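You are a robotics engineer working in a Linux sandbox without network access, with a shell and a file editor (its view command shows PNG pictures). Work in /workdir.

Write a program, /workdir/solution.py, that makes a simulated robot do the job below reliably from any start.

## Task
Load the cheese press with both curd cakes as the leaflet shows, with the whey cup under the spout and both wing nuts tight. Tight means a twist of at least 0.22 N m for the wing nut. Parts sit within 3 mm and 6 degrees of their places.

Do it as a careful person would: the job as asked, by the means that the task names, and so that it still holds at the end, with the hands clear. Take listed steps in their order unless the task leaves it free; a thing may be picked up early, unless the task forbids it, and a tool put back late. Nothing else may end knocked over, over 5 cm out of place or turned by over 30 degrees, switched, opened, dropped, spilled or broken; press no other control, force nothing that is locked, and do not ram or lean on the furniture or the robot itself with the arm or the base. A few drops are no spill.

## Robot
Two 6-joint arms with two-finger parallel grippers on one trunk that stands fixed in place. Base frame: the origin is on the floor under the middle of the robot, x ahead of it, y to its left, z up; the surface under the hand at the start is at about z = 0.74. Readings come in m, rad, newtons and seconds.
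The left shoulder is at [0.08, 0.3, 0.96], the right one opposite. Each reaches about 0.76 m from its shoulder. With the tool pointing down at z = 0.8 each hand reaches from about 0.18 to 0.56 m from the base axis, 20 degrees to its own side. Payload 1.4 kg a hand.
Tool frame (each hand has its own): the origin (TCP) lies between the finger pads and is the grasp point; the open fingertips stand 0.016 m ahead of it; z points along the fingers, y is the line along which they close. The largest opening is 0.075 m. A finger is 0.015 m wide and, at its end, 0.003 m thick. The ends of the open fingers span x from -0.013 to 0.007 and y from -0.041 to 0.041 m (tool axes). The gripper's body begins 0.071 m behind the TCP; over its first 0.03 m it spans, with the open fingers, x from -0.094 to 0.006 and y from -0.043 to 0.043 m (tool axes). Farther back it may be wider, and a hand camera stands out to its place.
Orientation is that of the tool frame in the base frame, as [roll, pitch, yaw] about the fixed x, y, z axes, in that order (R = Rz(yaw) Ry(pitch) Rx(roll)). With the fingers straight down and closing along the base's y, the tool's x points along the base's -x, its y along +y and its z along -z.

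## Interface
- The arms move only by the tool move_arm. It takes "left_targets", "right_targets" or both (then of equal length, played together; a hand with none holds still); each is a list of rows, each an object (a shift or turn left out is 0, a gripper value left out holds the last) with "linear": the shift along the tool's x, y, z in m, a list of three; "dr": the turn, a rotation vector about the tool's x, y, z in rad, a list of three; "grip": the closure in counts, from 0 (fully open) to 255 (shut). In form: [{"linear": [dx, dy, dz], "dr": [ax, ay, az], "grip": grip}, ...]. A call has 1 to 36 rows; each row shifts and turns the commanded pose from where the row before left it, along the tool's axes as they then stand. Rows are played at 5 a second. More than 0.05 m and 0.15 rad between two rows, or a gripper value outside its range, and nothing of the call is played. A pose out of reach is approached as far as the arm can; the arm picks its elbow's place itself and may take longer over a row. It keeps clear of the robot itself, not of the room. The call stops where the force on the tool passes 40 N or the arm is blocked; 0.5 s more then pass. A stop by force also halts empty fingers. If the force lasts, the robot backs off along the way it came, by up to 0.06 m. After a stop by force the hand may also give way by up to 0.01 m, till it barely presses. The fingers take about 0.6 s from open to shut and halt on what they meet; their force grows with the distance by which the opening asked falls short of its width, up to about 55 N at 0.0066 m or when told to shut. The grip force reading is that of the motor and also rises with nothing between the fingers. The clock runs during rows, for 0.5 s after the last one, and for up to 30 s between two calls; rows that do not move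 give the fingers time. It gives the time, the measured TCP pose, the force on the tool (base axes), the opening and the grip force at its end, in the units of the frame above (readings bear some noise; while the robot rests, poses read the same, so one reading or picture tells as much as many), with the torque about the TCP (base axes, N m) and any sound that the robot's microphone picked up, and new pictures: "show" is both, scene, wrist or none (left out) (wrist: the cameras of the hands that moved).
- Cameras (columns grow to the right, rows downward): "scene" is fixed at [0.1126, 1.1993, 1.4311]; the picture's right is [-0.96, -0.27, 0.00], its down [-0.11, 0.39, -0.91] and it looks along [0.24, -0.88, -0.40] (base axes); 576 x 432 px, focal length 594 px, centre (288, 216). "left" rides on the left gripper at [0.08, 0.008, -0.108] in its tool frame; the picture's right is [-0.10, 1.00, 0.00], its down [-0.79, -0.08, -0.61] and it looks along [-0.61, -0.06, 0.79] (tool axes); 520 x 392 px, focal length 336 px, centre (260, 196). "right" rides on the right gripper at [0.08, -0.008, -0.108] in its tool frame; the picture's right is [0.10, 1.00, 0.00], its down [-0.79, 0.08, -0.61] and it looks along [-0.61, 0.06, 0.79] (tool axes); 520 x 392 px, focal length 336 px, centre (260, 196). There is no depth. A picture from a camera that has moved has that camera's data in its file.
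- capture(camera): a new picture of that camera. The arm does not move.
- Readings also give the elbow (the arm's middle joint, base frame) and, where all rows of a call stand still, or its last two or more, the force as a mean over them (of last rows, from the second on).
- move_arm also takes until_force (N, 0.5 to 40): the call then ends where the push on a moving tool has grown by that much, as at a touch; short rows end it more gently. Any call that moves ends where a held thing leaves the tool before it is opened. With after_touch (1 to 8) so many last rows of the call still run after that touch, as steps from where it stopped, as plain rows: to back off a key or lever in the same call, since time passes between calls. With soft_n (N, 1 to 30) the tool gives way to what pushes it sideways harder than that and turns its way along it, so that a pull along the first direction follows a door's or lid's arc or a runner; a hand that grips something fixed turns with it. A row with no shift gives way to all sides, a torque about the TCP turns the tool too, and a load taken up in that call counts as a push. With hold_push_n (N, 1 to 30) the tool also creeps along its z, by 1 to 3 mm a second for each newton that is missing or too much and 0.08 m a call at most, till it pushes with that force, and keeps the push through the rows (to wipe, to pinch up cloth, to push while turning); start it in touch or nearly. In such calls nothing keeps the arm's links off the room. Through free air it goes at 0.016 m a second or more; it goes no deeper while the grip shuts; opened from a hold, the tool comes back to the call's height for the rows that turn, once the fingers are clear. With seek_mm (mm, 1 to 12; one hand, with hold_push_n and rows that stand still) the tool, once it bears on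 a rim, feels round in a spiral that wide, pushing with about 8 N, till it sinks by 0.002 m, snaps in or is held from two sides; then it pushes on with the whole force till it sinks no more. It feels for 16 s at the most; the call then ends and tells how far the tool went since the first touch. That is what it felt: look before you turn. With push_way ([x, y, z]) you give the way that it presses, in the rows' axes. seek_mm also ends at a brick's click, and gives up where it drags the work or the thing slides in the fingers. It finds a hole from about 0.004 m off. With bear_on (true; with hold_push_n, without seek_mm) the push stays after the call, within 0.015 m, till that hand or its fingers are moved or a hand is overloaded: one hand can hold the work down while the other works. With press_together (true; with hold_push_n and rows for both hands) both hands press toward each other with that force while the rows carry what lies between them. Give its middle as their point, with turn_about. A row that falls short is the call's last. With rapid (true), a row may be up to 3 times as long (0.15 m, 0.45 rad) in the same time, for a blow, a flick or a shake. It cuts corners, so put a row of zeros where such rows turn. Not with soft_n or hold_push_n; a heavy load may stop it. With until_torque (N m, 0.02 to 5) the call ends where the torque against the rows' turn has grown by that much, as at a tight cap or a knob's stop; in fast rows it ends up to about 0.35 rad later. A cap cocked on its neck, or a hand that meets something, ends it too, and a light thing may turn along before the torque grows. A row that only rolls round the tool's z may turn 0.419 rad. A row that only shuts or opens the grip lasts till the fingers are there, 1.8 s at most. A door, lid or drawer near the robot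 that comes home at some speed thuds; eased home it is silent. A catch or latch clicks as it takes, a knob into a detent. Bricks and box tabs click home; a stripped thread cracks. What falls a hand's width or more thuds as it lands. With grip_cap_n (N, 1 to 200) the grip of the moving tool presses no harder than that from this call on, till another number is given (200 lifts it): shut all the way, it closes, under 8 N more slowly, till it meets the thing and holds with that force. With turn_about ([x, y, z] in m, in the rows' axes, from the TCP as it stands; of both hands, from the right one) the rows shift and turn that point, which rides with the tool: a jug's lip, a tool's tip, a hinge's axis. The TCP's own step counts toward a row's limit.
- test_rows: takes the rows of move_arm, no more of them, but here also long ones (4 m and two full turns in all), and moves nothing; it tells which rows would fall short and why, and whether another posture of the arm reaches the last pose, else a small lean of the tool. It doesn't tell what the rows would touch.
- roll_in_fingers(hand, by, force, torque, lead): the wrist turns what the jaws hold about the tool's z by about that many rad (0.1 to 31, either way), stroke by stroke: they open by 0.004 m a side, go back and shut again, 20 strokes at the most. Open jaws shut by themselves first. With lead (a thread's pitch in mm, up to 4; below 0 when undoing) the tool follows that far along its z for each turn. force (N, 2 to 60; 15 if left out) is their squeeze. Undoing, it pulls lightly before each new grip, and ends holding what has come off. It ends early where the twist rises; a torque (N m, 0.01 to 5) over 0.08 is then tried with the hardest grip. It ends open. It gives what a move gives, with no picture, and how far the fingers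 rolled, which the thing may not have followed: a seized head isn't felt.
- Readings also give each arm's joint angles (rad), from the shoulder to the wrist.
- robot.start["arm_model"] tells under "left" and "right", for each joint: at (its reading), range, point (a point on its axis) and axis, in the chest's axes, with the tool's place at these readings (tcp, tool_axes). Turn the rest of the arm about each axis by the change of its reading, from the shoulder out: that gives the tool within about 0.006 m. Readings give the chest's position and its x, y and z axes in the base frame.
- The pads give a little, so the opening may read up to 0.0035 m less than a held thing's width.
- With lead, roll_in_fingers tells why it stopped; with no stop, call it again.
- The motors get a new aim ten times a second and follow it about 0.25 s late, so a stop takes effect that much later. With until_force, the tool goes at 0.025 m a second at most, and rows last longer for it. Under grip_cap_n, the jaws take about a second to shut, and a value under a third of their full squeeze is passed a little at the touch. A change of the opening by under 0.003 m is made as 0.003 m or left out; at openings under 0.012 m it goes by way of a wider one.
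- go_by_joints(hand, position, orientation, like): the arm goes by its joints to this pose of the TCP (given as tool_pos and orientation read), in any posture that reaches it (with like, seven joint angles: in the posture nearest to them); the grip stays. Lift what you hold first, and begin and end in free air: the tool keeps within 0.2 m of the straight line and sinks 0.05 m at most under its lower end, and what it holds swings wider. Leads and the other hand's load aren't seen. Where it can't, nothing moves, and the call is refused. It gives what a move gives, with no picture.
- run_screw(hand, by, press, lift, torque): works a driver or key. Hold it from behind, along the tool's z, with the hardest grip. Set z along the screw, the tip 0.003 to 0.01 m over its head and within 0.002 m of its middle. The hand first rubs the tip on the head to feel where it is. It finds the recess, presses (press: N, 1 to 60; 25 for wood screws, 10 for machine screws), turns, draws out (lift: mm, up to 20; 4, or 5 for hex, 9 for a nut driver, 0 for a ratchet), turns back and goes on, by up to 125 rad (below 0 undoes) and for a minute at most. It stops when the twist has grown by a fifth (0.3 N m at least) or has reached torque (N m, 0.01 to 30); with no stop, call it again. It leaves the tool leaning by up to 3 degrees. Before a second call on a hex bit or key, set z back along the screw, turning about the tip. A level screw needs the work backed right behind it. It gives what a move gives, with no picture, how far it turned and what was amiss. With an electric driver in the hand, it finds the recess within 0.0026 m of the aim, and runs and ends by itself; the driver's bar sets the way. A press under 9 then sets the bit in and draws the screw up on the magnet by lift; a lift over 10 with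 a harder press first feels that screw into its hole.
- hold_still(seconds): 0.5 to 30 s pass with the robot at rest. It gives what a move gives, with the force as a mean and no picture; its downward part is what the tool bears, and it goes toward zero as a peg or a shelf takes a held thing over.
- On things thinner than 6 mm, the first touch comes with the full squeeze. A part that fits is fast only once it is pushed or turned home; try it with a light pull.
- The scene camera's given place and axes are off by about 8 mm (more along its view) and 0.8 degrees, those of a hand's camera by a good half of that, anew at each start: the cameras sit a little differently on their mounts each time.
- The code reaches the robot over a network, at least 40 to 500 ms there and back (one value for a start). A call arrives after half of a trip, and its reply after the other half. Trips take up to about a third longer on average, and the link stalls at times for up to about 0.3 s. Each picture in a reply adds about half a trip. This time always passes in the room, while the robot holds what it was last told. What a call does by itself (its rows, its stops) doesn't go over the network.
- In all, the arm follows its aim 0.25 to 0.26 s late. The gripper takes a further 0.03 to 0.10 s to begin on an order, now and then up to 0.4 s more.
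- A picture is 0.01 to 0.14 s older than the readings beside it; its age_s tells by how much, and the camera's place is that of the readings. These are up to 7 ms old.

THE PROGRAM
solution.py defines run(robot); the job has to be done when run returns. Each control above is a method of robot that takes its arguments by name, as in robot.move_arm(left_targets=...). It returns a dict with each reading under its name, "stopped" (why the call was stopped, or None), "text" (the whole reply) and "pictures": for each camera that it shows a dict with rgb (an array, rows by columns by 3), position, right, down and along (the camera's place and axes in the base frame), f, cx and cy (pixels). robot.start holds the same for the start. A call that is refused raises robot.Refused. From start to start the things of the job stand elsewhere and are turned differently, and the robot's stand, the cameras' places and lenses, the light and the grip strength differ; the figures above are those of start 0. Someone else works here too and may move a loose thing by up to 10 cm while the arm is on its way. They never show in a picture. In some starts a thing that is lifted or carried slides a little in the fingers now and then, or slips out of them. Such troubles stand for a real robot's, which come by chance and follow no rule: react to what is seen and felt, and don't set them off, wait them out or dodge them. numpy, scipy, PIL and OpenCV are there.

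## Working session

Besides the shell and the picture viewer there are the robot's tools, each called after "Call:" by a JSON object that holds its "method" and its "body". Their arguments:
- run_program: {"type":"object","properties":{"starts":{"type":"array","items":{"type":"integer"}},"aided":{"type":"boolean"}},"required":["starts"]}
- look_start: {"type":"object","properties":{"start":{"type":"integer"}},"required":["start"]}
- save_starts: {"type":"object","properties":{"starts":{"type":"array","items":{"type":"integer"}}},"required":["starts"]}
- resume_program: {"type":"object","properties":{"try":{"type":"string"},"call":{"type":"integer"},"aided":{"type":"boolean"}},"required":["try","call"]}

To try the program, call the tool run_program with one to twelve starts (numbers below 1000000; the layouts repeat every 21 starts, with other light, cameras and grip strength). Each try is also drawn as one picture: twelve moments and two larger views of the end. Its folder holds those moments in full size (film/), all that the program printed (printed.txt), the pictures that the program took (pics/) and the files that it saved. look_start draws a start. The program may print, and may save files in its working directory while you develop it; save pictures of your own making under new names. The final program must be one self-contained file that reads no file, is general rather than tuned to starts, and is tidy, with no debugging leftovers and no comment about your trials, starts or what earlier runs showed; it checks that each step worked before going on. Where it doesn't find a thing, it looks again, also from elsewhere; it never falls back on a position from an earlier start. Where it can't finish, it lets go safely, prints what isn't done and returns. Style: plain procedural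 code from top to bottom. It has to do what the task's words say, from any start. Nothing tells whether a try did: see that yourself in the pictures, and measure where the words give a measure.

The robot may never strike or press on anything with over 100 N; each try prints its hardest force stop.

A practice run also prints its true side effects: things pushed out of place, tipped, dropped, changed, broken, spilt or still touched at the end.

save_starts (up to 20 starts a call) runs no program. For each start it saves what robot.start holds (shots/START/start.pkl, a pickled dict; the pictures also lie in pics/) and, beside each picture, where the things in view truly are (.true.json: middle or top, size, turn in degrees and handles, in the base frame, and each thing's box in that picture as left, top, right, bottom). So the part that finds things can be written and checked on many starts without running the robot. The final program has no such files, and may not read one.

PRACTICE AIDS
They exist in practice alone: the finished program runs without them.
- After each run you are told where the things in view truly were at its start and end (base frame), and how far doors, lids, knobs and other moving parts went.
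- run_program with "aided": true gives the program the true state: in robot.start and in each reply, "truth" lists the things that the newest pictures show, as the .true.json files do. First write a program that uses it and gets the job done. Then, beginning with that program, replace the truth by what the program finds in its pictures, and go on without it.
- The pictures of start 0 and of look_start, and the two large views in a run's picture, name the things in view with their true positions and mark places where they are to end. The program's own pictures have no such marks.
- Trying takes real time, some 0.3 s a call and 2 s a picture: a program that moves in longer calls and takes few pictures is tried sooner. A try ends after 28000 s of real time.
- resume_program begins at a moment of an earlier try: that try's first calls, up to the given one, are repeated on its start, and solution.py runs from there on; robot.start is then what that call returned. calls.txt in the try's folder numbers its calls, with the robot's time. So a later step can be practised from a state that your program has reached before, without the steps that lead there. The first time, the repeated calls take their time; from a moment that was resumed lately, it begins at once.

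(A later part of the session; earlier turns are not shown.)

View /workdir/dev/m.png

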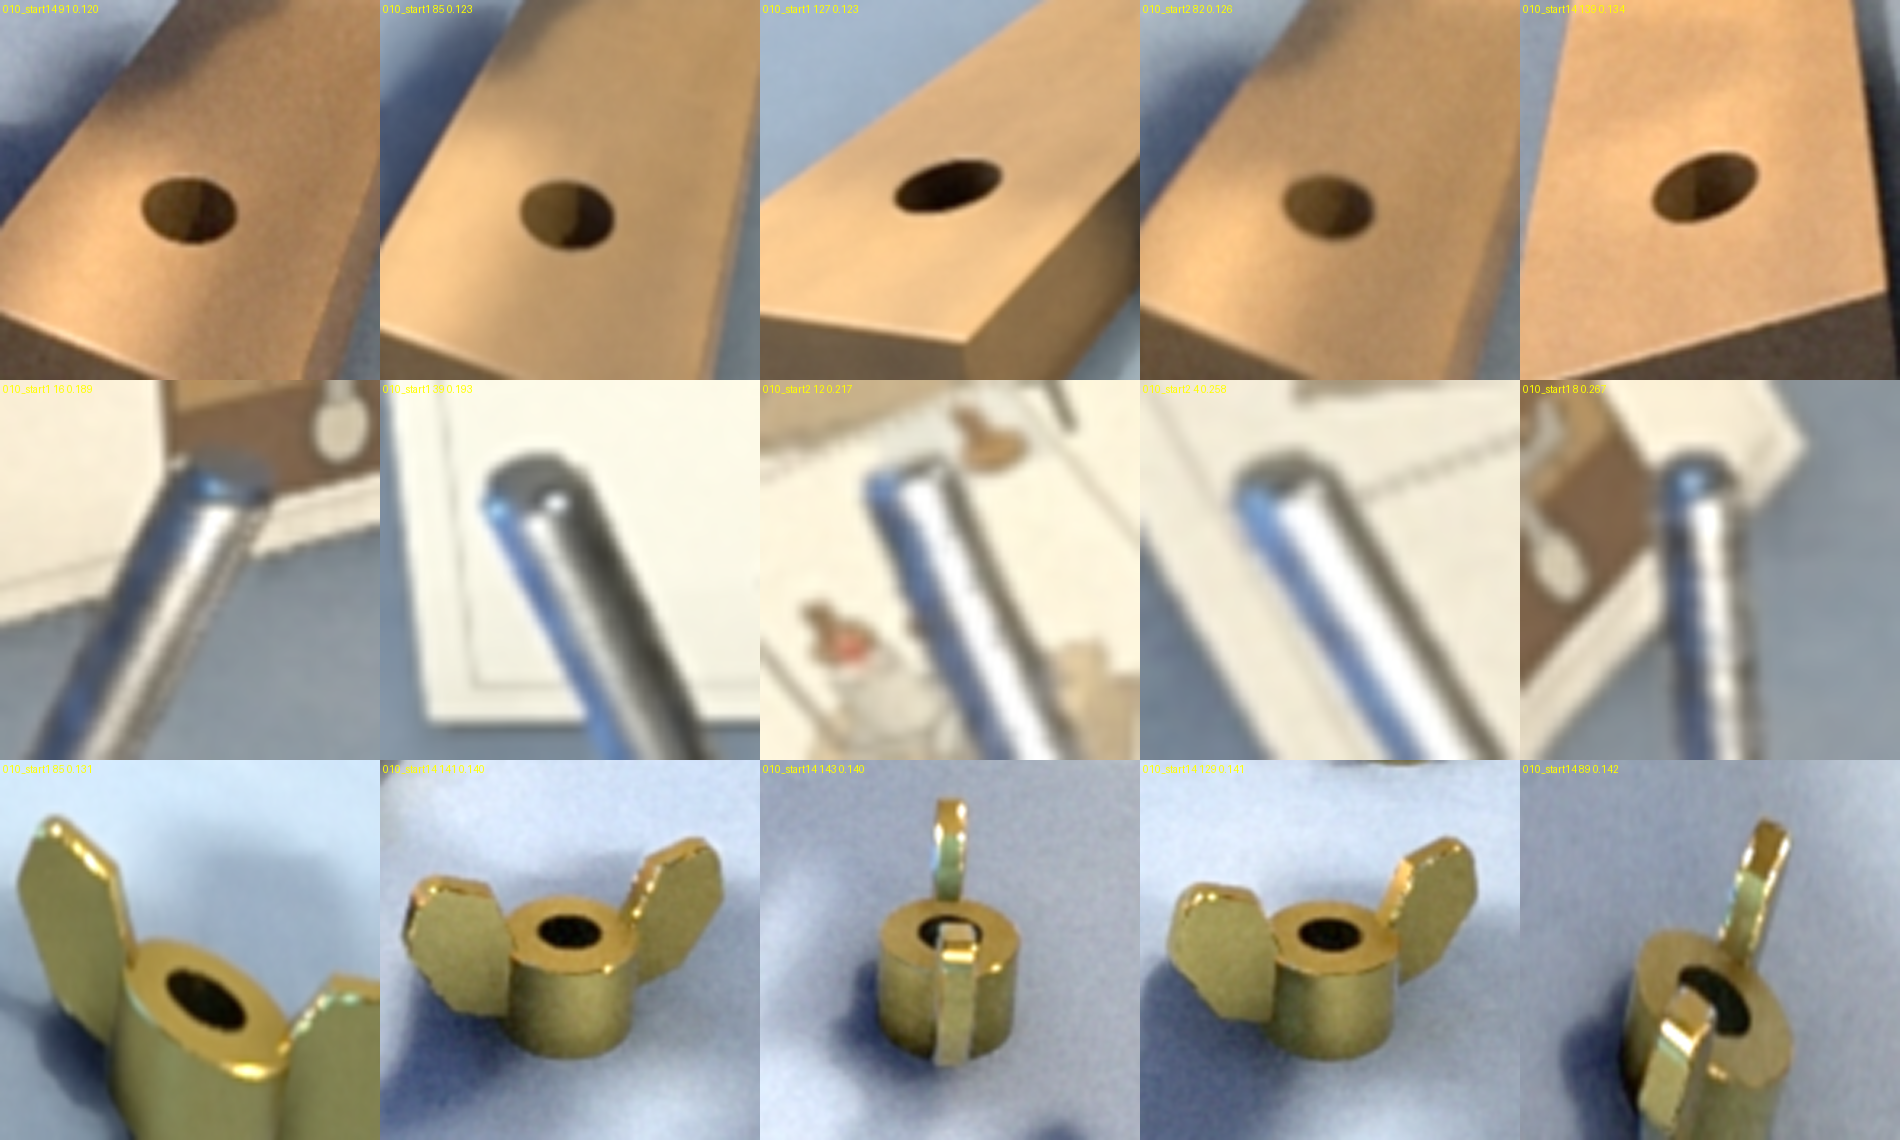

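```bash
cd /workdir/dev; ls; wc -l src/*.py; cat build.sh; cat src/10_head.py src/20_shapes.py src/25_parts.py
```

```text
__pycache__
ba0.py
ba1.py
ba2.py
build.sh
crop.py
d1.pkl
d2.pkl
dv.py
edge.py
fing.py
gz.py
kin1.py
lib0.py
lib1.py
m.png
mont.py
plot.py
pp.py
press.py
rep_010_start1.pkl
rep_010_start14.pkl
rep_010_start2.pkl
rep_011_start0.pkl
rep_011_start1.pkl
shapes.py
src
src_v1
steps.py
t_cal.py
t_err.py
t_feas.py
t_fing.py
t_lag.py
t_plan.py
t_rep.py
t_rep2.py
t_rep3.py
t_shape.py
t_shape2.py
t_shape3.py
t_shape4.py
t_thr.py
t_views.py
t_z.py
z.png
z2.png
zoom.py
   92 src/10_head.py
  118 src/20_shapes.py
   65 src/25_parts.py
  192 src/30_arm.py
  213 src/40_vision.py
  125 src/45_search.py
  198 src/50_motion.py
  113 src/60_look.py
   78 src/70_plan.py
  109 src/80_handle.py
   32 src/90_job.py
 1335 total
#!/bin/sh
cat /workdir/dev/src/*.py > /workdir/dev/press.py
"""Load the cheese press: cup, pan, moulds, cakes, followers, bar and wing nuts.

The hand cameras do all the measuring.  The edges of simple solid models are fitted to each
picture, and one Kalman filter keeps the places of the parts together with the errors of the
arms and of the camera mounts.  Units are metres, radians and newtons.
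"""
import heapq

import cv2
import numpy as np
from numpy.linalg import inv, norm
from scipy.spatial import ConvexHull
from scipy.spatial.transform import Rotation

TABLE = 0.74
OPEN = 0.075
JOINTS = [0, 1, 3, 4, 5, 6]
UP = np.array([0.0, 0.0, 1.0])


class Record:
    """Named values."""

    def __init__(self, **values):
        vars(self).update(values)


class Trouble(Exception):
    """A step that did not work."""


world = Record()


# ---------------------------------------------------------------- rigid motions

def frame(position=(0, 0, 0), turn=(0, 0, 0)):
    pose = np.eye(4)
    pose[:3, :3] = Rotation.from_rotvec(turn).as_matrix()
    pose[:3, 3] = position
    return pose


def upright(x, y, z, yaw=0.0):
    return frame((x, y, z), (0, 0, yaw))


def leaning(position, heading, lean, spin=0.0):
    """Tool pose whose fingers lean from straight down toward the heading."""
    return (frame(position, (0, 0, heading)) @ frame(turn=(0, np.pi - lean, 0))
            @ frame(turn=(0, 0, spin)))


def shifted(pose, by):
    pose = np.array(pose)
    pose[..., :3, 3] += by
    return pose


def carry(pose, points):
    return points @ np.swapaxes(pose[..., :3, :3], -1, -2) + pose[..., None, :3, 3]


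def turn_of(matrix):
    return Rotation.from_matrix(matrix[..., :3, :3]).as_rotvec()


def yaw_of(pose):
    return np.arctan2(pose[1, 0], pose[0, 0])


def tilt_of(pose):
    return np.arccos(np.clip(pose[2, 2], -1, 1))


def wrapped(angle, period=2 * np.pi):
    return (angle + period / 2) % period - period / 2


def unit(vectors):
    return vectors / np.maximum(norm(vectors, axis=-1, keepdims=True), 1e-12)


def cross_matrix(v):
    return np.cross(np.eye(3), v)


def adjoint(pose):
    rot = pose[:3, :3]
    return np.block([[rot, cross_matrix(pose[:3, 3]) @ rot], [np.zeros((3, 3)), rot]])


# ---------------------------------------------------------------- solid models

def block(corners, lines=()):
    """A convex solid, with the polylines of it that show in pictures."""
    corners = np.array(corners, float)
    hull = ConvexHull(corners)
    return Record(planes=np.unique(hull.equations.round(6), axis=0), faces=corners[hull.simplices],
                  lines=[np.array(line, float) for line in lines])


def box(x0, x1, y0, y1, z0, z1, shows='tsb'):
    """Shows its top, side and bottom edges as the letters say."""
    ring = [(x0, y0), (x1, y0), (x1, y1), (x0, y1), (x0, y0)]
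    top, bottom = [(x, y, z1) for x, y in ring], [(x, y, z0) for x, y in ring]
    lines = [top] * ('t' in shows) + [bottom] * ('b' in shows)
    return block(top + bottom, lines + list(zip(top[1:], bottom[1:])) * ('s' in shows))


def circle(x, y, radius, z, count=48):
    angle = np.linspace(0, 2 * np.pi, count + 1)
    return np.c_[x + radius * np.cos(angle), y + radius * np.sin(angle), z + 0 * angle]


def tube(x, y, inner, outer, z0, z1, shows='tsb'):
    """An upright tube; besides the letters of a box, i is its inner rim and f its inner foot."""
    rims = dict(t=(outer, z1), b=(outer, z0), i=(inner, z1), f=(inner, z0))
    return Record(size=(x, y, inner, outer, z0, z1), sides='s' in shows,
                  lines=[circle(x, y, *rims[key]) for key in shows if key in rims])


def along_lines(lines, step):
    """Evenly spaced points on polylines, and the directions there."""
    points, ways = [np.zeros((0, 3))], [np.zeros((0, 3))]
    for line in lines:
        legs = np.diff(line, axis=0)
        ends = np.r_[0, np.cumsum(norm(legs, axis=1))]
        count = max(1, round(ends[-1] / step))
        at = (np.arange(count) + 0.5) * ends[-1] / count
        leg = np.searchsorted(ends, at) - 1
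        points.append(line[leg] + unit(legs[leg]) * (at - ends[leg])[:, None])
        ways.append(unit(legs[leg]))
    return np.vstack(points), np.vstack(ways)


def skin_of(solid, step):
    """Points that cover the outside of a solid."""
    if hasattr(solid, 'size'):
        x, y, _, outer, z0, z1 = solid.size
        return np.vstack([circle(x, y, outer, z, int(6.3 * outer / step) + 4)
                          for z in np.linspace(z0, z1, int((z1 - z0) / step) + 2)])
    count = int(np.ptp(solid.faces, axis=1).max() / step) + 2
    mix = np.array([(a, b, count - a - b) for a in range(count + 1) for b in range(count + 1 - a)])
    points = (mix @ solid.faces / count).reshape(-1, 3)
    points = points[np.unique(np.round(points / step), axis=0, return_index=True)[1]]
    return np.vstack([points, np.unique(solid.faces.reshape(-1, 3), axis=0)])


def model(*solids, step=0.009, gleam=0.0):
    blocks = [s.planes for s in solids if hasattr(s, 'planes')]
    most = max([len(planes) for planes in blocks], default=1)
    points, ways = along_lines([line for s in solids for line in s.lines], 0.001)
    skin = np.vstack([skin_of(s, step) for s in solids])
    return Record(
        planes=np.array([np.resize(planes, (most, 4)) for planes in blocks]).reshape(-1, most, 4),
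        tubes=np.array([s.size for s in solids if hasattr(s, 'size')]).reshape(-1, 6),
        round=[s.size for s in solids if getattr(s, 'sides', False)],
        points=points, ways=ways, skin=skin, low=skin.min(0), high=skin.max(0), gleam=gleam, squeeze=np.eye(3))


def squeezed(shape, along, ratio):
    return Record(**{**vars(shape), 'squeeze': np.eye(3) - (1 - ratio) * np.outer(along, along)})


def outline(shape, eye):
    """Edge points and their directions, with the sides of round solids as the eye sees them."""
    lines, eye = [], eye @ inv(shape.squeeze)
    for x, y, _, outer, z0, z1 in shape.round:
        toward = np.arctan2(eye[1] - y, eye[0] - x)
        spread = np.arccos(min(1, outer / np.hypot(eye[0] - x, eye[1] - y)))
        for angle in (toward - spread, toward + spread):
            foot = (x + outer * np.cos(angle), y + outer * np.sin(angle))
            lines.append(np.array([(*foot, z0), (*foot, z1)]))
    points, ways = along_lines(lines, 0.001)
    return np.vstack([shape.points, points]) @ shape.squeeze, np.vstack([shape.ways, ways]) @ shape.squeeze


def covered(shape, points, eye, grow):
    """Which points the shape, grown a little, hides from the eye."""
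    points, ray = points @ inv(shape.squeeze), (eye - points) @ inv(shape.squeeze)
    normals, level = shape.planes[..., :3], shape.planes[..., 3] - grow
    rate = np.tensordot(ray, normals, (1, 2)) + 1e-12
    cut = -(np.tensordot(points, normals, (1, 2)) + level) / rate
    inside = np.where(rate > 0, cut, 1).min(2, initial=1) - np.where(rate < 0, cut, 0).max(2, initial=0)

    x, y, inner, outer, z0, z1 = shape.tubes.T
    ends = (np.stack([z0 - grow, z1 + grow])[:, None] - points[:, 2:]) / (ray[:, 2:] + 1e-12)
    first, last = np.maximum(ends.min(0), 0), np.minimum(ends.max(0), 1)
    dx, dy = points[:, :1] - x, points[:, 1:2] - y
    flat = ray[:, :1] ** 2 + ray[:, 1:2] ** 2 + 1e-12
    nearest = -(dx * ray[:, :1] + dy * ray[:, 1:2]) / flat
    chords = []
    for radius in (outer + grow, np.maximum(inner - grow, 0) * (inner > 0)):
        half = np.sqrt(np.maximum(nearest ** 2 - (dx ** 2 + dy ** 2 - radius ** 2) / flat, 0))
        chords.append(np.maximum(np.minimum(last, nearest + half) - np.maximum(first, nearest - half), 0))
    return np.hstack([inside, chords[0] - chords[1]]).max(1) * norm(ray, axis=1) > 0.0003


def distance(shape, points):
    """Distance of points from the shape; negative inside."""
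    to_blocks = (np.tensordot(points, shape.planes[..., :3], (1, 2)) + shape.planes[..., 3]).max(2)
    x, y, inner, outer, z0, z1 = shape.tubes.T
    radius = np.hypot(points[:, :1] - x, points[:, 1:2] - y)
    side = np.maximum(radius - outer, np.where(inner > 0, inner - radius, -1))
    end = np.maximum(z0 - points[:, 2:], points[:, 2:] - z1)
    to_tubes = np.where(np.minimum(side, end) > 0, np.hypot(side, end), np.maximum(side, end))
    return np.hstack([to_blocks, to_tubes]).min(1)


# ---------------------------------------------------------------- the parts and the hand

BED = 0.060
ROD_Y = 0.100
ROD_TOP = 0.208
CUP_X = -0.0896
MOULD_Y = 0.040
SIDES = (1, -1)

PRESS = model(
    box(-0.1245, 0.062, -0.135, 0.135, 0, 0.0085, 'tb'),
    box(-0.058, 0.058, -0.125, 0.125, 0.0415, BED),
    tube(CUP_X, 0, 0.0255, 0.031, 0.0085, 0.0145, 'tbif'),
    *[box(-0.05, 0.05, s * 0.1 - 0.015, s * 0.1 + 0.015, 0.0085, 0.0415, '') for s in SIDES],
    *[tube(0, s * ROD_Y, 0, 0.004, BED, ROD_TOP, 'ts') for s in SIDES],
    *[tube(0, s * ROD_Y, 0, 0.0084, BED, BED + 0.001, 't') for s in SIDES],
    *[tube(a * x, s * y, 0, 0.0027, BED, BED + 0.0076, 'sb')
      for a in SIDES for s in SIDES for x, y in ((0.0487, 0.055), (0.027, 0.0876))])

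PAN = model(
    box(-0.0437, 0.0437, -0.0825, 0.0825, 0, 0.0037, 't'),
    box(0.0416, 0.0437, -0.0825, 0.0825, 0.0037, 0.0175, 't'),
    box(-0.0749, -0.0437, -0.0116, 0.0116, 0, 0.0037, 't'),
    *[box(-0.0437, 0.0437, s * 0.0804, s * 0.0825, 0.0037, 0.0175, 't') for s in SIDES],
    *[box(-0.0437, -0.0416, s * 0.0123, s * 0.0825, 0.0037, 0.0175, 't') for s in SIDES],
    *[box(-0.0749, -0.0437, s * 0.0095, s * 0.0116, 0.0037, 0.0119, 't') for s in SIDES],
    *[tube(0, s * MOULD_Y, 0.0306, 0.0334, 0.0037, 0.0079, 'tif') for s in SIDES], gleam=0.55)

WING = np.array([(8, 2.7), (15.9, 5.2), (22, 14.2), (20.4, 21), (18, 22), (11.3, 19.9), (8, 12)]) / 1000
WINGS = [[[(s * x, y, z) for x, z in WING] for y in (-0.0019, 0.0019)] for s in SIDES]

SHAPES = dict(
    press=PRESS,
    pan=PAN,
    cup=model(tube(0, 0, 0.0215, 0.0245, 0.0015, 0.044, 'tsbi'), tube(0, 0, 0, 0.023, 0, 0.002, '')),
    mould=model(tube(0, 0, 0.0281, 0.0296, 0, 0.070, 'tsbi'), tube(0, 0, 0, 0.0281, 0, 0.002, '')),
    board=model(box(-0.085, 0.085, -0.045, 0.045, 0, 0.012)),
    cake=model(tube(0, 0, 0, 0.0255, 0.003, 0.042, 's'), tube(0, 0, 0, 0.023, 0, 0.045, 'tb')),
    follower=model(tube(0, 0, 0, 0.026, 0.001, 0.0118), tube(0, 0, 0, 0.011, 0.0142, 0.054),
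                   tube(0, 0, 0, 0.0105, 0, 0.014, '')),
    bar=model(box(-0.12, 0.12, -0.016, 0.016, 0, 0.016),
              *[tube(s * ROD_Y, 0, 0, 0.0045, 0.0159, 0.016, 't') for s in SIDES]),
    nut=model(tube(0, 0, 0.004, 0.009, 0, 0.012, 'tsbi'), *[block(np.vstack(faces), faces) for faces in WINGS]))

WEIGHTS = dict(cup=1.1, pan=2.5, mould=0.4, cake=0.9, follower=0.3, bar=0.8, nut=0.3)

# A finger as (x, y, z) from its gripping face: its thick straight back and its thin slanted edge.
FINGER_BACK = np.array([(6.5, 2.6, 15.5), (6.7, 3.0, 11.5), (6.7, 4.3, 6.5), (6.7, 6.2, -3.5),
                        (6.7, 7.8, -14.5), (6.7, 12.5, -24), (6.7, 15.5, -32.5),
                        (6.7, 18.4, -39.5), (6.7, 21.3, -45.5), (6.7, 24.7, -53.5)]) / 1000
FINGER_EDGE = np.array([(6.5, 0.2, 15.8), (-3, 0.2, 15.5), (-6.1, 0.1, 13.5), (-8.8, 0.1, 10.2),
                        (-14.6, 0, 4.5), (-19.5, 0.3, -1.8), (-25, 0.7, -7.5), (-32.4, 1, -16),
                        (-40, 1.5, -24.2), (-50, 2.2, -34.5)]) / 1000
FINGER_TIP = np.vstack([FINGER_BACK[:5], FINGER_EDGE[:8], [(0.0067, 0, -0.016), (-0.0324, 0.004, -0.016)]])
FINGER_ROOT = np.vstack([FINGER_BACK[4:], FINGER_EDGE[7:], [(0.0067, 0, -0.016), (0.0067, 0.002, -0.066),
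                         (0.0067, 0.025, -0.066), (-0.088, 0.003, -0.066), (-0.088, 0.015, -0.066)]])
FINGERS = [model(block(FINGER_TIP * (1, s, 1), [FINGER_EDGE * (1, s, 1), FINGER_BACK * (1, s, 1)]),
                 block(FINGER_ROOT * (1, s, 1)), step=0.007) for s in SIDES]
PALM = model(box(-0.094, 0.006, -0.048, 0.048, -0.101, -0.064, ''),
             tube(-0.044, 0, 0, 0.032, -0.2, -0.101, ''),
             box(-0.145, -0.075, -0.032, 0.032, -0.205, -0.135, ''), step=0.018)
CAMERA = model(box(0.068, 0.108, -0.024, 0.024, -0.138, -0.098, ''),
               box(-0.015, 0.07, -0.01, 0.01, -0.132, -0.112, ''), step=0.014)
```

```bash
cd /workdir/dev; cat src/30_arm.py src/40_vision.py
```

```text
# ---------------------------------------------------------------- arm kinematics

# An arm's unknowns in the filter: joint offsets, sag under gravity, what these two leave over
# in the present posture, how the arm stands on the trunk, and how the camera sits on the hand.
OFFSET, SAG, PLAY, STAND, MOUNT = [slice(k, k + 6) for k in range(0, 30, 6)]
PLAY_SPREAD = np.array([1, 1, 1.2, 1.5, 1.5, 1.5]) / 1000
ARM_SPREAD = np.r_[10, 15, 15, 40, 25, 45, 0, 15, 15, 25, 30, 0, 1000 * PLAY_SPREAD,
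                   4, 2.5, 2, 4, 9, 0, 4, 4, 6, 8, 8, 8] / 1000
ARM_USUAL = np.r_[[0] * 6, 0, 19, 5, 88, 0, 0, [0] * 10, -15, [0] * 7] / 1000

# A joint's aim has to lead its angle.  The lead is made of an offset, gravity, the pull of the
# cables, the load, friction, friction from gravity, and an offset and a friction of the posture.
DRIVE_USUAL = np.array([(0, 0, 0, 22, 7.5, 0, 0, 0), (0, -10, 0, 22, 5, 58, 0, 0), (0, 0, 0, 18, 8, 38, 0, 0),
                        (0, 0, 4, 50, 21, 25, 0, 0), (0, 0, 5, 70, 20, 20, 0, 0), (0, 0, 5.5, 70, 15, 0, 0, 0)]) / 1000
DRIVE_SPREAD = np.array([(1, 0, 1, 6, 1.5, 0, 2, 1.5), (2, 8, 3, 8, 2, 8, 3, 2), (3, 10, 3, 7, 3, 10, 4.5, 2.5),
                         (2, 20, 4, 25, 3, 20, 4, 2.5), (1, 20, 3, 30, 3, 20, 1.5, 2), (1, 0, 3, 30, 3, 0, 2, 2)]) / 1000


def add_unknowns(spread):
    """Make room in the filter; returns the indices of the new unknowns."""
    first = len(world.cov)
    world.cov = np.pad(world.cov, (0, len(spread)))
    world.cov[first:, first:] = np.diag(np.square(spread))
    return np.arange(first, len(world.cov))


def make_arm(name, side):
    given = world.reading['arm_model'][name]
    chest = np.array(world.reading['chest position'])
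    axes = unit(np.array(given['axis'])[JOINTS])
    points = np.array(given['point'])[JOINTS] + chest
    screws = np.zeros((6, 4, 4))
    screws[:, :3, :3] = [cross_matrix(axis) for axis in axes]
    screws[:, :3, 3] = np.cross(points, axes)
    along = unit(np.array([-0.6093, -0.0597 * side, 0.7907]))
    right = unit(np.array([-0.098 * side, 1, 0]))
    mount = frame((0.0808, 0.008 * side, -0.1082), turn_of(np.c_[right, np.cross(along, right), along]))
    at = np.array(given['at'])[JOINTS]
    return Record(
        name=name, side=side, base=points[0], axes=axes, points=points, screws=screws, at=at,
        zero=frame(np.array(given['tcp']) + chest, turn_of(np.array(given['tool_axes']).T)),
        limits=np.array(given['range'])[JOINTS].T, mount=mount, errors=ARM_USUAL.copy(),
        index=add_unknowns(ARM_SPREAD), stand=np.eye(4), q=at, aim=at, opening=OPEN, held=None,
        drive=DRIVE_USUAL.copy(), drive_cov=np.eye(8) * DRIVE_SPREAD[:, None] ** 2)


def chain(arm, q):
    """Tool pose at joint angles, and the tool's shift and turn for each joint."""
    angle = (q - arm.at)[..., None, None]
    links = np.eye(4) + np.sin(angle) * arm.screws + (1 - np.cos(angle)) * (arm.screws @ arm.screws)
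    links[..., 0, :, :] = arm.stand @ links[..., 0, :, :]
    for joint in range(1, 6):
        links[..., joint, :, :] = links[..., joint - 1, :, :] @ links[..., joint, :, :]
    pose = links[..., 5, :, :] @ arm.zero
    axes = (links[..., :3, :3] @ arm.axes[..., None])[..., 0]
    points = (links[..., :3, :3] @ arm.points[..., None])[..., 0] + links[..., :3, 3]
    shifts = np.cross(axes, pose[..., None, :3, 3] - points)
    return pose, np.swapaxes(np.concatenate([shifts, axes], -1), -1, -2)


def gravity_levers(arm, q, point=(-0.044, 0, -0.12)):
    pose, rates = chain(arm, q)
    middle = pose[..., :3, :3] @ point
    return -rates[..., 2, :] - np.cross(np.swapaxes(rates[..., 3:, :], -1, -2), middle[..., None, :])[..., 2]


def joint_errors(arm, q):
    return arm.errors[OFFSET] + arm.errors[SAG] * gravity_levers(arm, q) + arm.errors[PLAY]


def joints_of(arm):
    """The true joint angles, as far as they are known."""
    return arm.q + joint_errors(arm, arm.q)


def tool_of(arm):
    return chain(arm, joints_of(arm))[0]


def mount_of(arm):
    return arm.mount @ frame(*arm.errors[MOUNT].reshape(2, 3))


def tool_twists(arm):
    """How the tool shifts and turns, in its own axes, with each unknown of the filter."""
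    pose, rates = chain(arm, joints_of(arm))
    rates = np.kron(np.eye(2), pose[:3, :3].T) @ rates
    twists = np.zeros((6, len(world.cov)))
    twists[:, arm.index[:STAND.stop]] = np.hstack([rates, rates * gravity_levers(arm, arm.q), rates,
                                                   adjoint(inv(pose) @ frame(arm.base))])
    return twists


def solve_joints(arm, poses, near=None):
    """Joint angles for tool poses, and how far each is from the nearest limit (< 0: no solution)."""
    poses = np.reshape(poses, (-1, 4, 4))
    if near is None:
        wrist = carry(poses, np.array([[-0.044, 0, -0.166]]))[:, 0] - arm.base
        near = np.tile([0, 0.4, 1.5, 0.6, 1.57, 0], (len(poses), 1))
        near[:, 0] = np.arctan2(wrist[:, 1], wrist[:, 0]) * arm.axes[0, 2]
    q = np.broadcast_to(near, (len(poses), 6)).copy()
    low, high = arm.limits + np.outer((0.26, 0), np.eye(6)[2])
    weight = np.array([1, 1, 1, 0.25, 0.25, 0.25])
    for _ in range(25):
        now, rates = chain(arm, q)
        miss = np.c_[poses[:, :3, 3] - now[:, :3, 3], turn_of(poses @ np.swapaxes(now * (1, 1, 1, 0), 1, 2))] * weight
        if np.abs(miss).max() < 1e-5:
            break
        rates = rates * weight[:, None]
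        across = np.swapaxes(rates, 1, 2)
        step = np.linalg.solve(across @ rates + 2e-5 * np.eye(6), across @ miss[..., None])[..., 0]
        q = np.clip(q + step / np.maximum(1, np.abs(step).max(1, keepdims=True) / 0.4), low, high)
    room = np.minimum(q - low - (0, 0, 0.1, 0, 0, 0), high - q).min(1) - 0.06
    return q, np.where(norm(miss, axis=1) < 3e-4, room, -1.0)


def take_reading(reading):
    """Note the joints and grips of a reply; a changed posture loosens what is known of the play."""
    world.reading = reading
    for arm in world.arms:
        q = np.array(reading[arm.name + '_joint angles'])[JOINTS]
        change = np.abs(q - arm.q)
        kept = np.exp(-norm(change) - 0.15 * np.minimum(change / 0.004, 1) ** 2)
        play = arm.index[PLAY]
        world.cov[play] *= kept[:, None]
        world.cov[:, play] *= kept
        world.cov[play, play] += (1 - kept ** 2) * PLAY_SPREAD ** 2
        arm.errors[PLAY] *= kept
        arm.q, arm.opening = q, reading[arm.name + '_grip_width']


# ---------------------------------------------------------------- things

def add_thing(kind, pose, spread):
    thing = Record(kind=kind, shape=SHAPES[kind], pose=pose, holder=None, index=add_unknowns(spread),
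                   done=False, share=None)
    world.things.append(thing)
    return thing


def reset_thing(thing, pose, spread, holder=None):
    """Forget what was known: the pose is in the holder's tool frame, or in the base frame."""
    thing.pose, thing.holder = pose, holder
    world.cov[thing.index] = 0
    world.cov[:, thing.index] = 0
    world.cov[np.ix_(thing.index, thing.index)] = np.diag(np.square(spread)) if np.ndim(spread) == 1 else spread


def place_of(thing):
    return tool_of(thing.holder) @ thing.pose if thing.holder else thing.pose


def thing_twists(thing):
    twists = np.zeros((6, len(world.cov)))
    twists[:, thing.index] = np.eye(6)
    return twists + adjoint(inv(thing.pose)) @ tool_twists(thing.holder) if thing.holder else twists


def loosen(thing, spread, axes=np.eye(4)):
    """Allow for a thing having moved by about so much, along and about the axes of a frame in it."""
    moves = adjoint(axes) * spread
    world.cov[np.ix_(thing.index, thing.index)] += moves @ moves.T


def hand_over(thing, holder):
    """From now on the thing rides with this arm, or stands free."""
    twists, place = thing_twists(thing), place_of(thing)
    if thing.holder:
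        thing.holder.held = None
    thing.holder, thing.pose, thing.shape = holder, place, SHAPES[thing.kind]
    if holder:
        holder.held, thing.pose = thing, inv(tool_of(holder)) @ place
        twists -= adjoint(inv(thing.pose)) @ tool_twists(holder)
    change = np.eye(len(world.cov))
    change[thing.index] = twists
    world.cov = change @ world.cov @ change.T


def hand_parts(opening):
    """The solids of a hand in its tool frame."""
    fingers = [(shape, frame((0, s * opening / 2, 0))) for shape, s in zip(FINGERS, SIDES)]
    return fingers + [(PALM, np.eye(4)), (CAMERA, np.eye(4))]


def correct(change):
    for arm in world.arms:
        arm.errors += change[arm.index]
        arm.stand = frame(arm.base) @ frame(*arm.errors[STAND].reshape(2, 3)) @ frame(-arm.base)
    for thing in world.things:
        thing.pose = thing.pose @ frame(*change[thing.index].reshape(2, 3))


# ---------------------------------------------------------------- fitting models to pictures

MISFIT = np.diag(np.square([0.00015] * 3 + [0.001] * 3))
SLIPPED = np.array([0.004, 0.0005, 0.004, 0.03, 0.1, 0.03])
NUDGED = np.array([0.005, 0.005, 0, 0, 0, 0.08])
WAYS = 8


def make_view(arm, picture):
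    """A picture with maps of its edges in eight directions: sharp, wider and widest."""
    rgb = np.asarray(picture['rgb'], np.float32)
    soft = cv2.GaussianBlur(rgb, (0, 0), 0.9)
    gain = 17.5 / (45 + cv2.blur(rgb.mean(2), (7, 7)))[..., None]
    gx, gy = gain * cv2.Sobel(soft, -1, 1, 0), gain * cv2.Sobel(soft, -1, 0, 1)
    xx, xy, yy = [(a * b).sum(2) for a, b in ((gx, gx), (gx, gy), (gy, gy))]
    maps = [[], [], []]
    for angle in np.arange(WAYS) * np.pi / WAYS:
        lead = float(np.cos(2 * angle)) * (xx - yy) + float(2 * np.sin(2 * angle)) * xy
        edge = np.maximum(lead / np.sqrt(xx + yy + 4) - 0.5, 0)
        edge /= edge + 5
        for level, size in zip(maps, (1, 3, 7)):
            level.append(cv2.GaussianBlur(cv2.dilate(edge, np.ones((size, size))), (0, 0), 0.3 + 0.35 * size))
    warm = np.clip((np.log((soft[..., 0] + 8) / (soft[..., 2] + 8)) - 0.15) / 0.25, 0, 1)
    white = np.clip((soft.min(2) / np.percentile(soft.min(2), 70) - 1) / 0.5, 0, 1) * (1 - warm)
    return Record(arm=arm, q=arm.q, opening=arm.opening, image=cv2.GaussianBlur(rgb, (0, 0), 0.6),
                  maps=np.array(maps), colours=dict(warm=warm, cold=1 - warm, white=white),
                  focal=picture['f'], centre=np.array([picture['cx'], picture['cy']]) - 0.5,
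                  size=np.array(rgb.shape[1::-1]))


def camera_of(view):
    return chain(view.arm, view.q + joint_errors(view.arm, view.q))[0] @ mount_of(view.arm)


def project(view, points):
    return view.focal * points[..., :2] / np.maximum(points[..., 2:], 0.02) + view.centre


def in_picture(view, pixels, border):
    return ((pixels > border) & (pixels < view.size - 1 - border)).all(-1)


def image_edges(view, seen, points, ways):
    """Pixels and normals of edge points, and how the pixels move with the pose."""
    nudges = np.eye(6)[:, None] * 1e-6
    pixels = project(view, carry(seen, points))
    tangent = unit(project(view, carry(seen, points + 1e-5 * ways)) - pixels)
    moved = project(view, carry(seen, points + nudges[..., :3] + np.cross(nudges[..., 3:], points)))
    return pixels, tangent[:, ::-1] * (-1, 1), np.moveaxis(moved - pixels, 0, 2) / 1e-6


def blockers(view, apart_from, fresh=True):
    """All solids that may hide something, in the camera's frame, with a margin for each."""
    from_base = inv(camera_of(view))
    found = [(t.shape, from_base @ place_of(t), 0.0005) for t in world.things if t is not apart_from]
    for arm in world.arms:
        if arm is view.arm:
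            found += [(shape, inv(mount_of(arm)) @ at, 0.001) for shape, at in hand_parts(view.opening)[:3]]
        elif fresh:
            found += [(shape, from_base @ tool_of(arm) @ at, 0.003) for shape, at in hand_parts(arm.opening)]
    return found


def visible_edges(view, shape, seen, others):
    """Edge points of a shape that show in the view, a few pixels apart."""
    eye = inv(seen)[:3, 3]
    points, ways = outline(shape, eye)
    ahead = carry(seen, points)
    pixels = project(view, ahead)
    length = norm(project(view, carry(seen, points + 0.001 * ways)) - pixels, axis=1)
    keep = np.diff(np.floor(np.cumsum(length) / 4), prepend=0) > 0
    keep &= (ahead[:, 2] > 0.04) & in_picture(view, pixels, 4)
    keep[keep] = ~covered(shape, points[keep], eye, -0.0001)
    for other, at, margin in others:
        keep[keep] = ~covered(other, carry(inv(at), ahead[keep]), inv(at)[:3, 3], margin)
    return points[keep], ways[keep]


def way_index(normals):
    return np.round(np.arctan2(normals[:, 1], normals[:, 0]) * WAYS / np.pi).astype(int) % WAYS


def edge_worth(pixels, normals):
    """Edges that lie on top of each other in the picture count only once."""
    apart = (pixels[:, None] - pixels).astype(np.float32)
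    across = np.einsum('ijk,ik->ij', apart, normals.astype(np.float32))
    return np.minimum(1.6 / np.exp(-across ** 2 / 4 - (apart ** 2).sum(2) / 12.5).sum(1), 1)


def search_pose(view, pixels, normals, rates, worth, prior):
    """Coarse fit: draw poses from the prior and close in on those whose edges meet the picture's."""
    chosen = np.searchsorted(np.cumsum(worth), np.linspace(0, 0.999 * worth.sum(), min(len(pixels), 160)))
    pixels, way, rates = pixels[chosen], way_index(normals[chosen]), rates[chosen]
    values, vectors = np.linalg.eigh(prior)
    rates = rates @ (vectors * np.sqrt(np.maximum(values, 0)))
    random = np.random.default_rng(0)
    draws = 1.3 * random.normal(size=(2500, 6))
    for _ in range(6):
        scatter = np.sqrt(np.mean(np.var(draws[:100] @ rates.reshape(-1, 6).T, axis=0)))
        at = np.clip(np.round(pixels + np.tensordot(draws, rates, (1, 2))), 0, view.size - 1).astype(int)
        score = view.maps[int(scatter > 2.5) + int(scatter > 7), way, at[..., 1], at[..., 0]].mean(1)
        best = draws[np.argsort(0.004 * (draws ** 2).sum(1) - score)[:30]]
        draws = np.vstack([best[random.integers(0, 30, 700)], best])
        draws[:700] += 0.6 * random.normal(size=(700, 30)) @ (best - best.mean(0)) / np.sqrt(30)
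    return vectors * np.sqrt(np.maximum(values, 0)) @ best[:5].mean(0)


def find_edges(view, pixels, normals, reach, gleam):
    """How far along its normal each point is from an edge, and how clear that edge is.
    On gleaming parts, thin bright lines count as edges too."""
    steps = np.arange(-reach - 2, reach + 2.1, 0.5)
    strip = 0
    for aside in (-1.3, 0, 1.3):
        at = pixels[:, None] + steps[:, None] * normals[:, None] + aside * normals[:, None, ::-1] * (1, -1)
        strip = strip + cv2.remap(view.image, at.astype(np.float32), None, cv2.INTER_CUBIC,
                                  borderMode=cv2.BORDER_REPLICATE) / 3
    ridge = np.maximum(2 * strip[:, 2:-2] - strip[:, 4:] - strip[:, :-4], 0)
    slope = np.hypot(norm(strip[:, 3:-1] - strip[:, 1:-3], axis=2), gleam * norm(ridge, axis=2))
    slope *= 140 / (45 + strip.mean((1, 2)))[:, None]
    before, here, after = slope[:, :-2], slope[:, 1:-1], slope[:, 2:]
    clear = np.where((here >= before) & (here > after) & (here > 3), here / (here + 12), 0)
    offset = steps[3:-3] + 0.25 * (before - after) / np.minimum(before - 2 * here + after, -1e-6)
    best = (clear * np.exp(-2 * (steps[3:-3] / reach) ** 2)).argmax(1)[:, None]
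    offset, clear = [np.take_along_axis(a, best, 1)[:, 0] for a in (offset, clear)]
    return np.where(clear > 0, offset, 0), clear


def fit_edges(view, shape, seen, prior, others):
    """Fit the pose of a shape in the camera's frame; None if too little of it is in view."""
    def posed(x):
        return seen @ frame(x[:3], x[3:])

    x = np.zeros(6)
    for stage, reach in enumerate((0, 4, 3, 2.5, 2, 2)):
        if stage in (0, 1, 3):
            points, ways = visible_edges(view, shape, posed(x), others)
            if len(points) < 12:
                return None
        pixels, normals, rates = image_edges(view, posed(x), points, ways)
        across = np.einsum('ni,nij->nj', normals, rates)
        if stage in (0, 1, 3):
            worth = edge_worth(pixels, normals)
        if stage == 0:
            if np.mean(across @ prior * across) * 6 > 1.5:
                x = search_pose(view, pixels, normals, rates, worth, prior)
            continue
        offset, clear = find_edges(view, pixels, normals, reach, shape.gleam)
        wanted, miss = offset + across @ x, offset
        for _ in range(4):
            weight = worth * clear / (1 + (miss * 4 / reach) ** 2) ** 2
            info, pull = across.T * weight @ across, across.T * weight @ wanted
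            x = prior @ np.linalg.solve(np.eye(6) + info @ prior, pull)
            miss = wanted - across @ x
    return Record(info=info, pull=pull, x=x, pose=posed(x), count=worth.sum(),
                  share=np.average(np.minimum(2 * clear, 1) * (np.abs(miss) < 1), weights=worth),
                  surprise=np.sqrt(max(x @ (pull - info @ x), 0)))


def camera_twists(arm, seen, twists):
    """How the pose of something in a camera's frame changes with each unknown."""
    camera = adjoint(inv(mount_of(arm))) @ tool_twists(arm)
    camera[:, arm.index[MOUNT]] += np.eye(6)
    return twists - adjoint(inv(seen)) @ camera


def learn(fit, twists):
    """Kalman update from a fit."""
    spread = twists @ world.cov
    gain = spread.T @ inv(np.eye(6) + fit.info @ (spread @ twists.T + MISFIT))
    world.cov -= gain @ fit.info @ spread
    world.cov = (world.cov + world.cov.T) / 2
    correct(gain @ fit.pull)


def measure(view, thing, least=0.65, heeded=False):
    """Update the filter from one thing in a view; gives the share of its edges that was found.
    A heeded thing that fits badly where it should be is tried again as if it had shifted."""
    seen = inv(camera_of(view)) @ place_of(thing)
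    twists = camera_twists(view.arm, seen, thing_twists(thing))
    prior, others = twists @ world.cov @ twists.T + MISFIT, blockers(view, thing)
    fit = fit_edges(view, thing.shape, seen, prior, others)
    if fit is None:
        return None
    if heeded and thing.kind != 'press' and fit.count > 30:
        spread, axes = (SLIPPED, inv(thing.pose)) if thing.holder else (NUDGED, np.eye(4))
        moves = adjoint(axes) * spread
        again = fit_edges(view, thing.shape, seen, prior + moves @ moves.T, others) if fit.share < 0.7 else None
        if again and again.share > max(least + 0.08, fit.share + 0.15):
            loosen(thing, spread, axes)
            fit = again
        elif fit.surprise > 4 and fit.share > least + 0.05:
            loosen(thing, spread / 4, axes)
            fit.surprise /= 2
    if fit.share < least or fit.surprise > (6 if heeded else 4):
        return 0.0 if fit.count > 30 and fit.share < 0.5 else None
    learn(fit, twists)
    return fit.share


def measure_fingers(view):
    """The camera's mount follows from where the open fingers show."""
    arm = view.arm
    lines = [line * (1, s, 1) + (0, s * view.opening / 2, 0) for s in SIDES for line in (FINGER_EDGE[1:], FINGER_BACK)]
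    shape = model(block(np.eye(4, 3) * 0.001, lines))
    seen = inv(mount_of(arm))
    twists = camera_twists(arm, seen, tool_twists(arm))
    fit = fit_edges(view, shape, seen, twists @ world.cov @ twists.T + MISFIT, [])
    if fit is None or fit.share < 0.45:
        return False
    learn(fit, twists)
    return True
```

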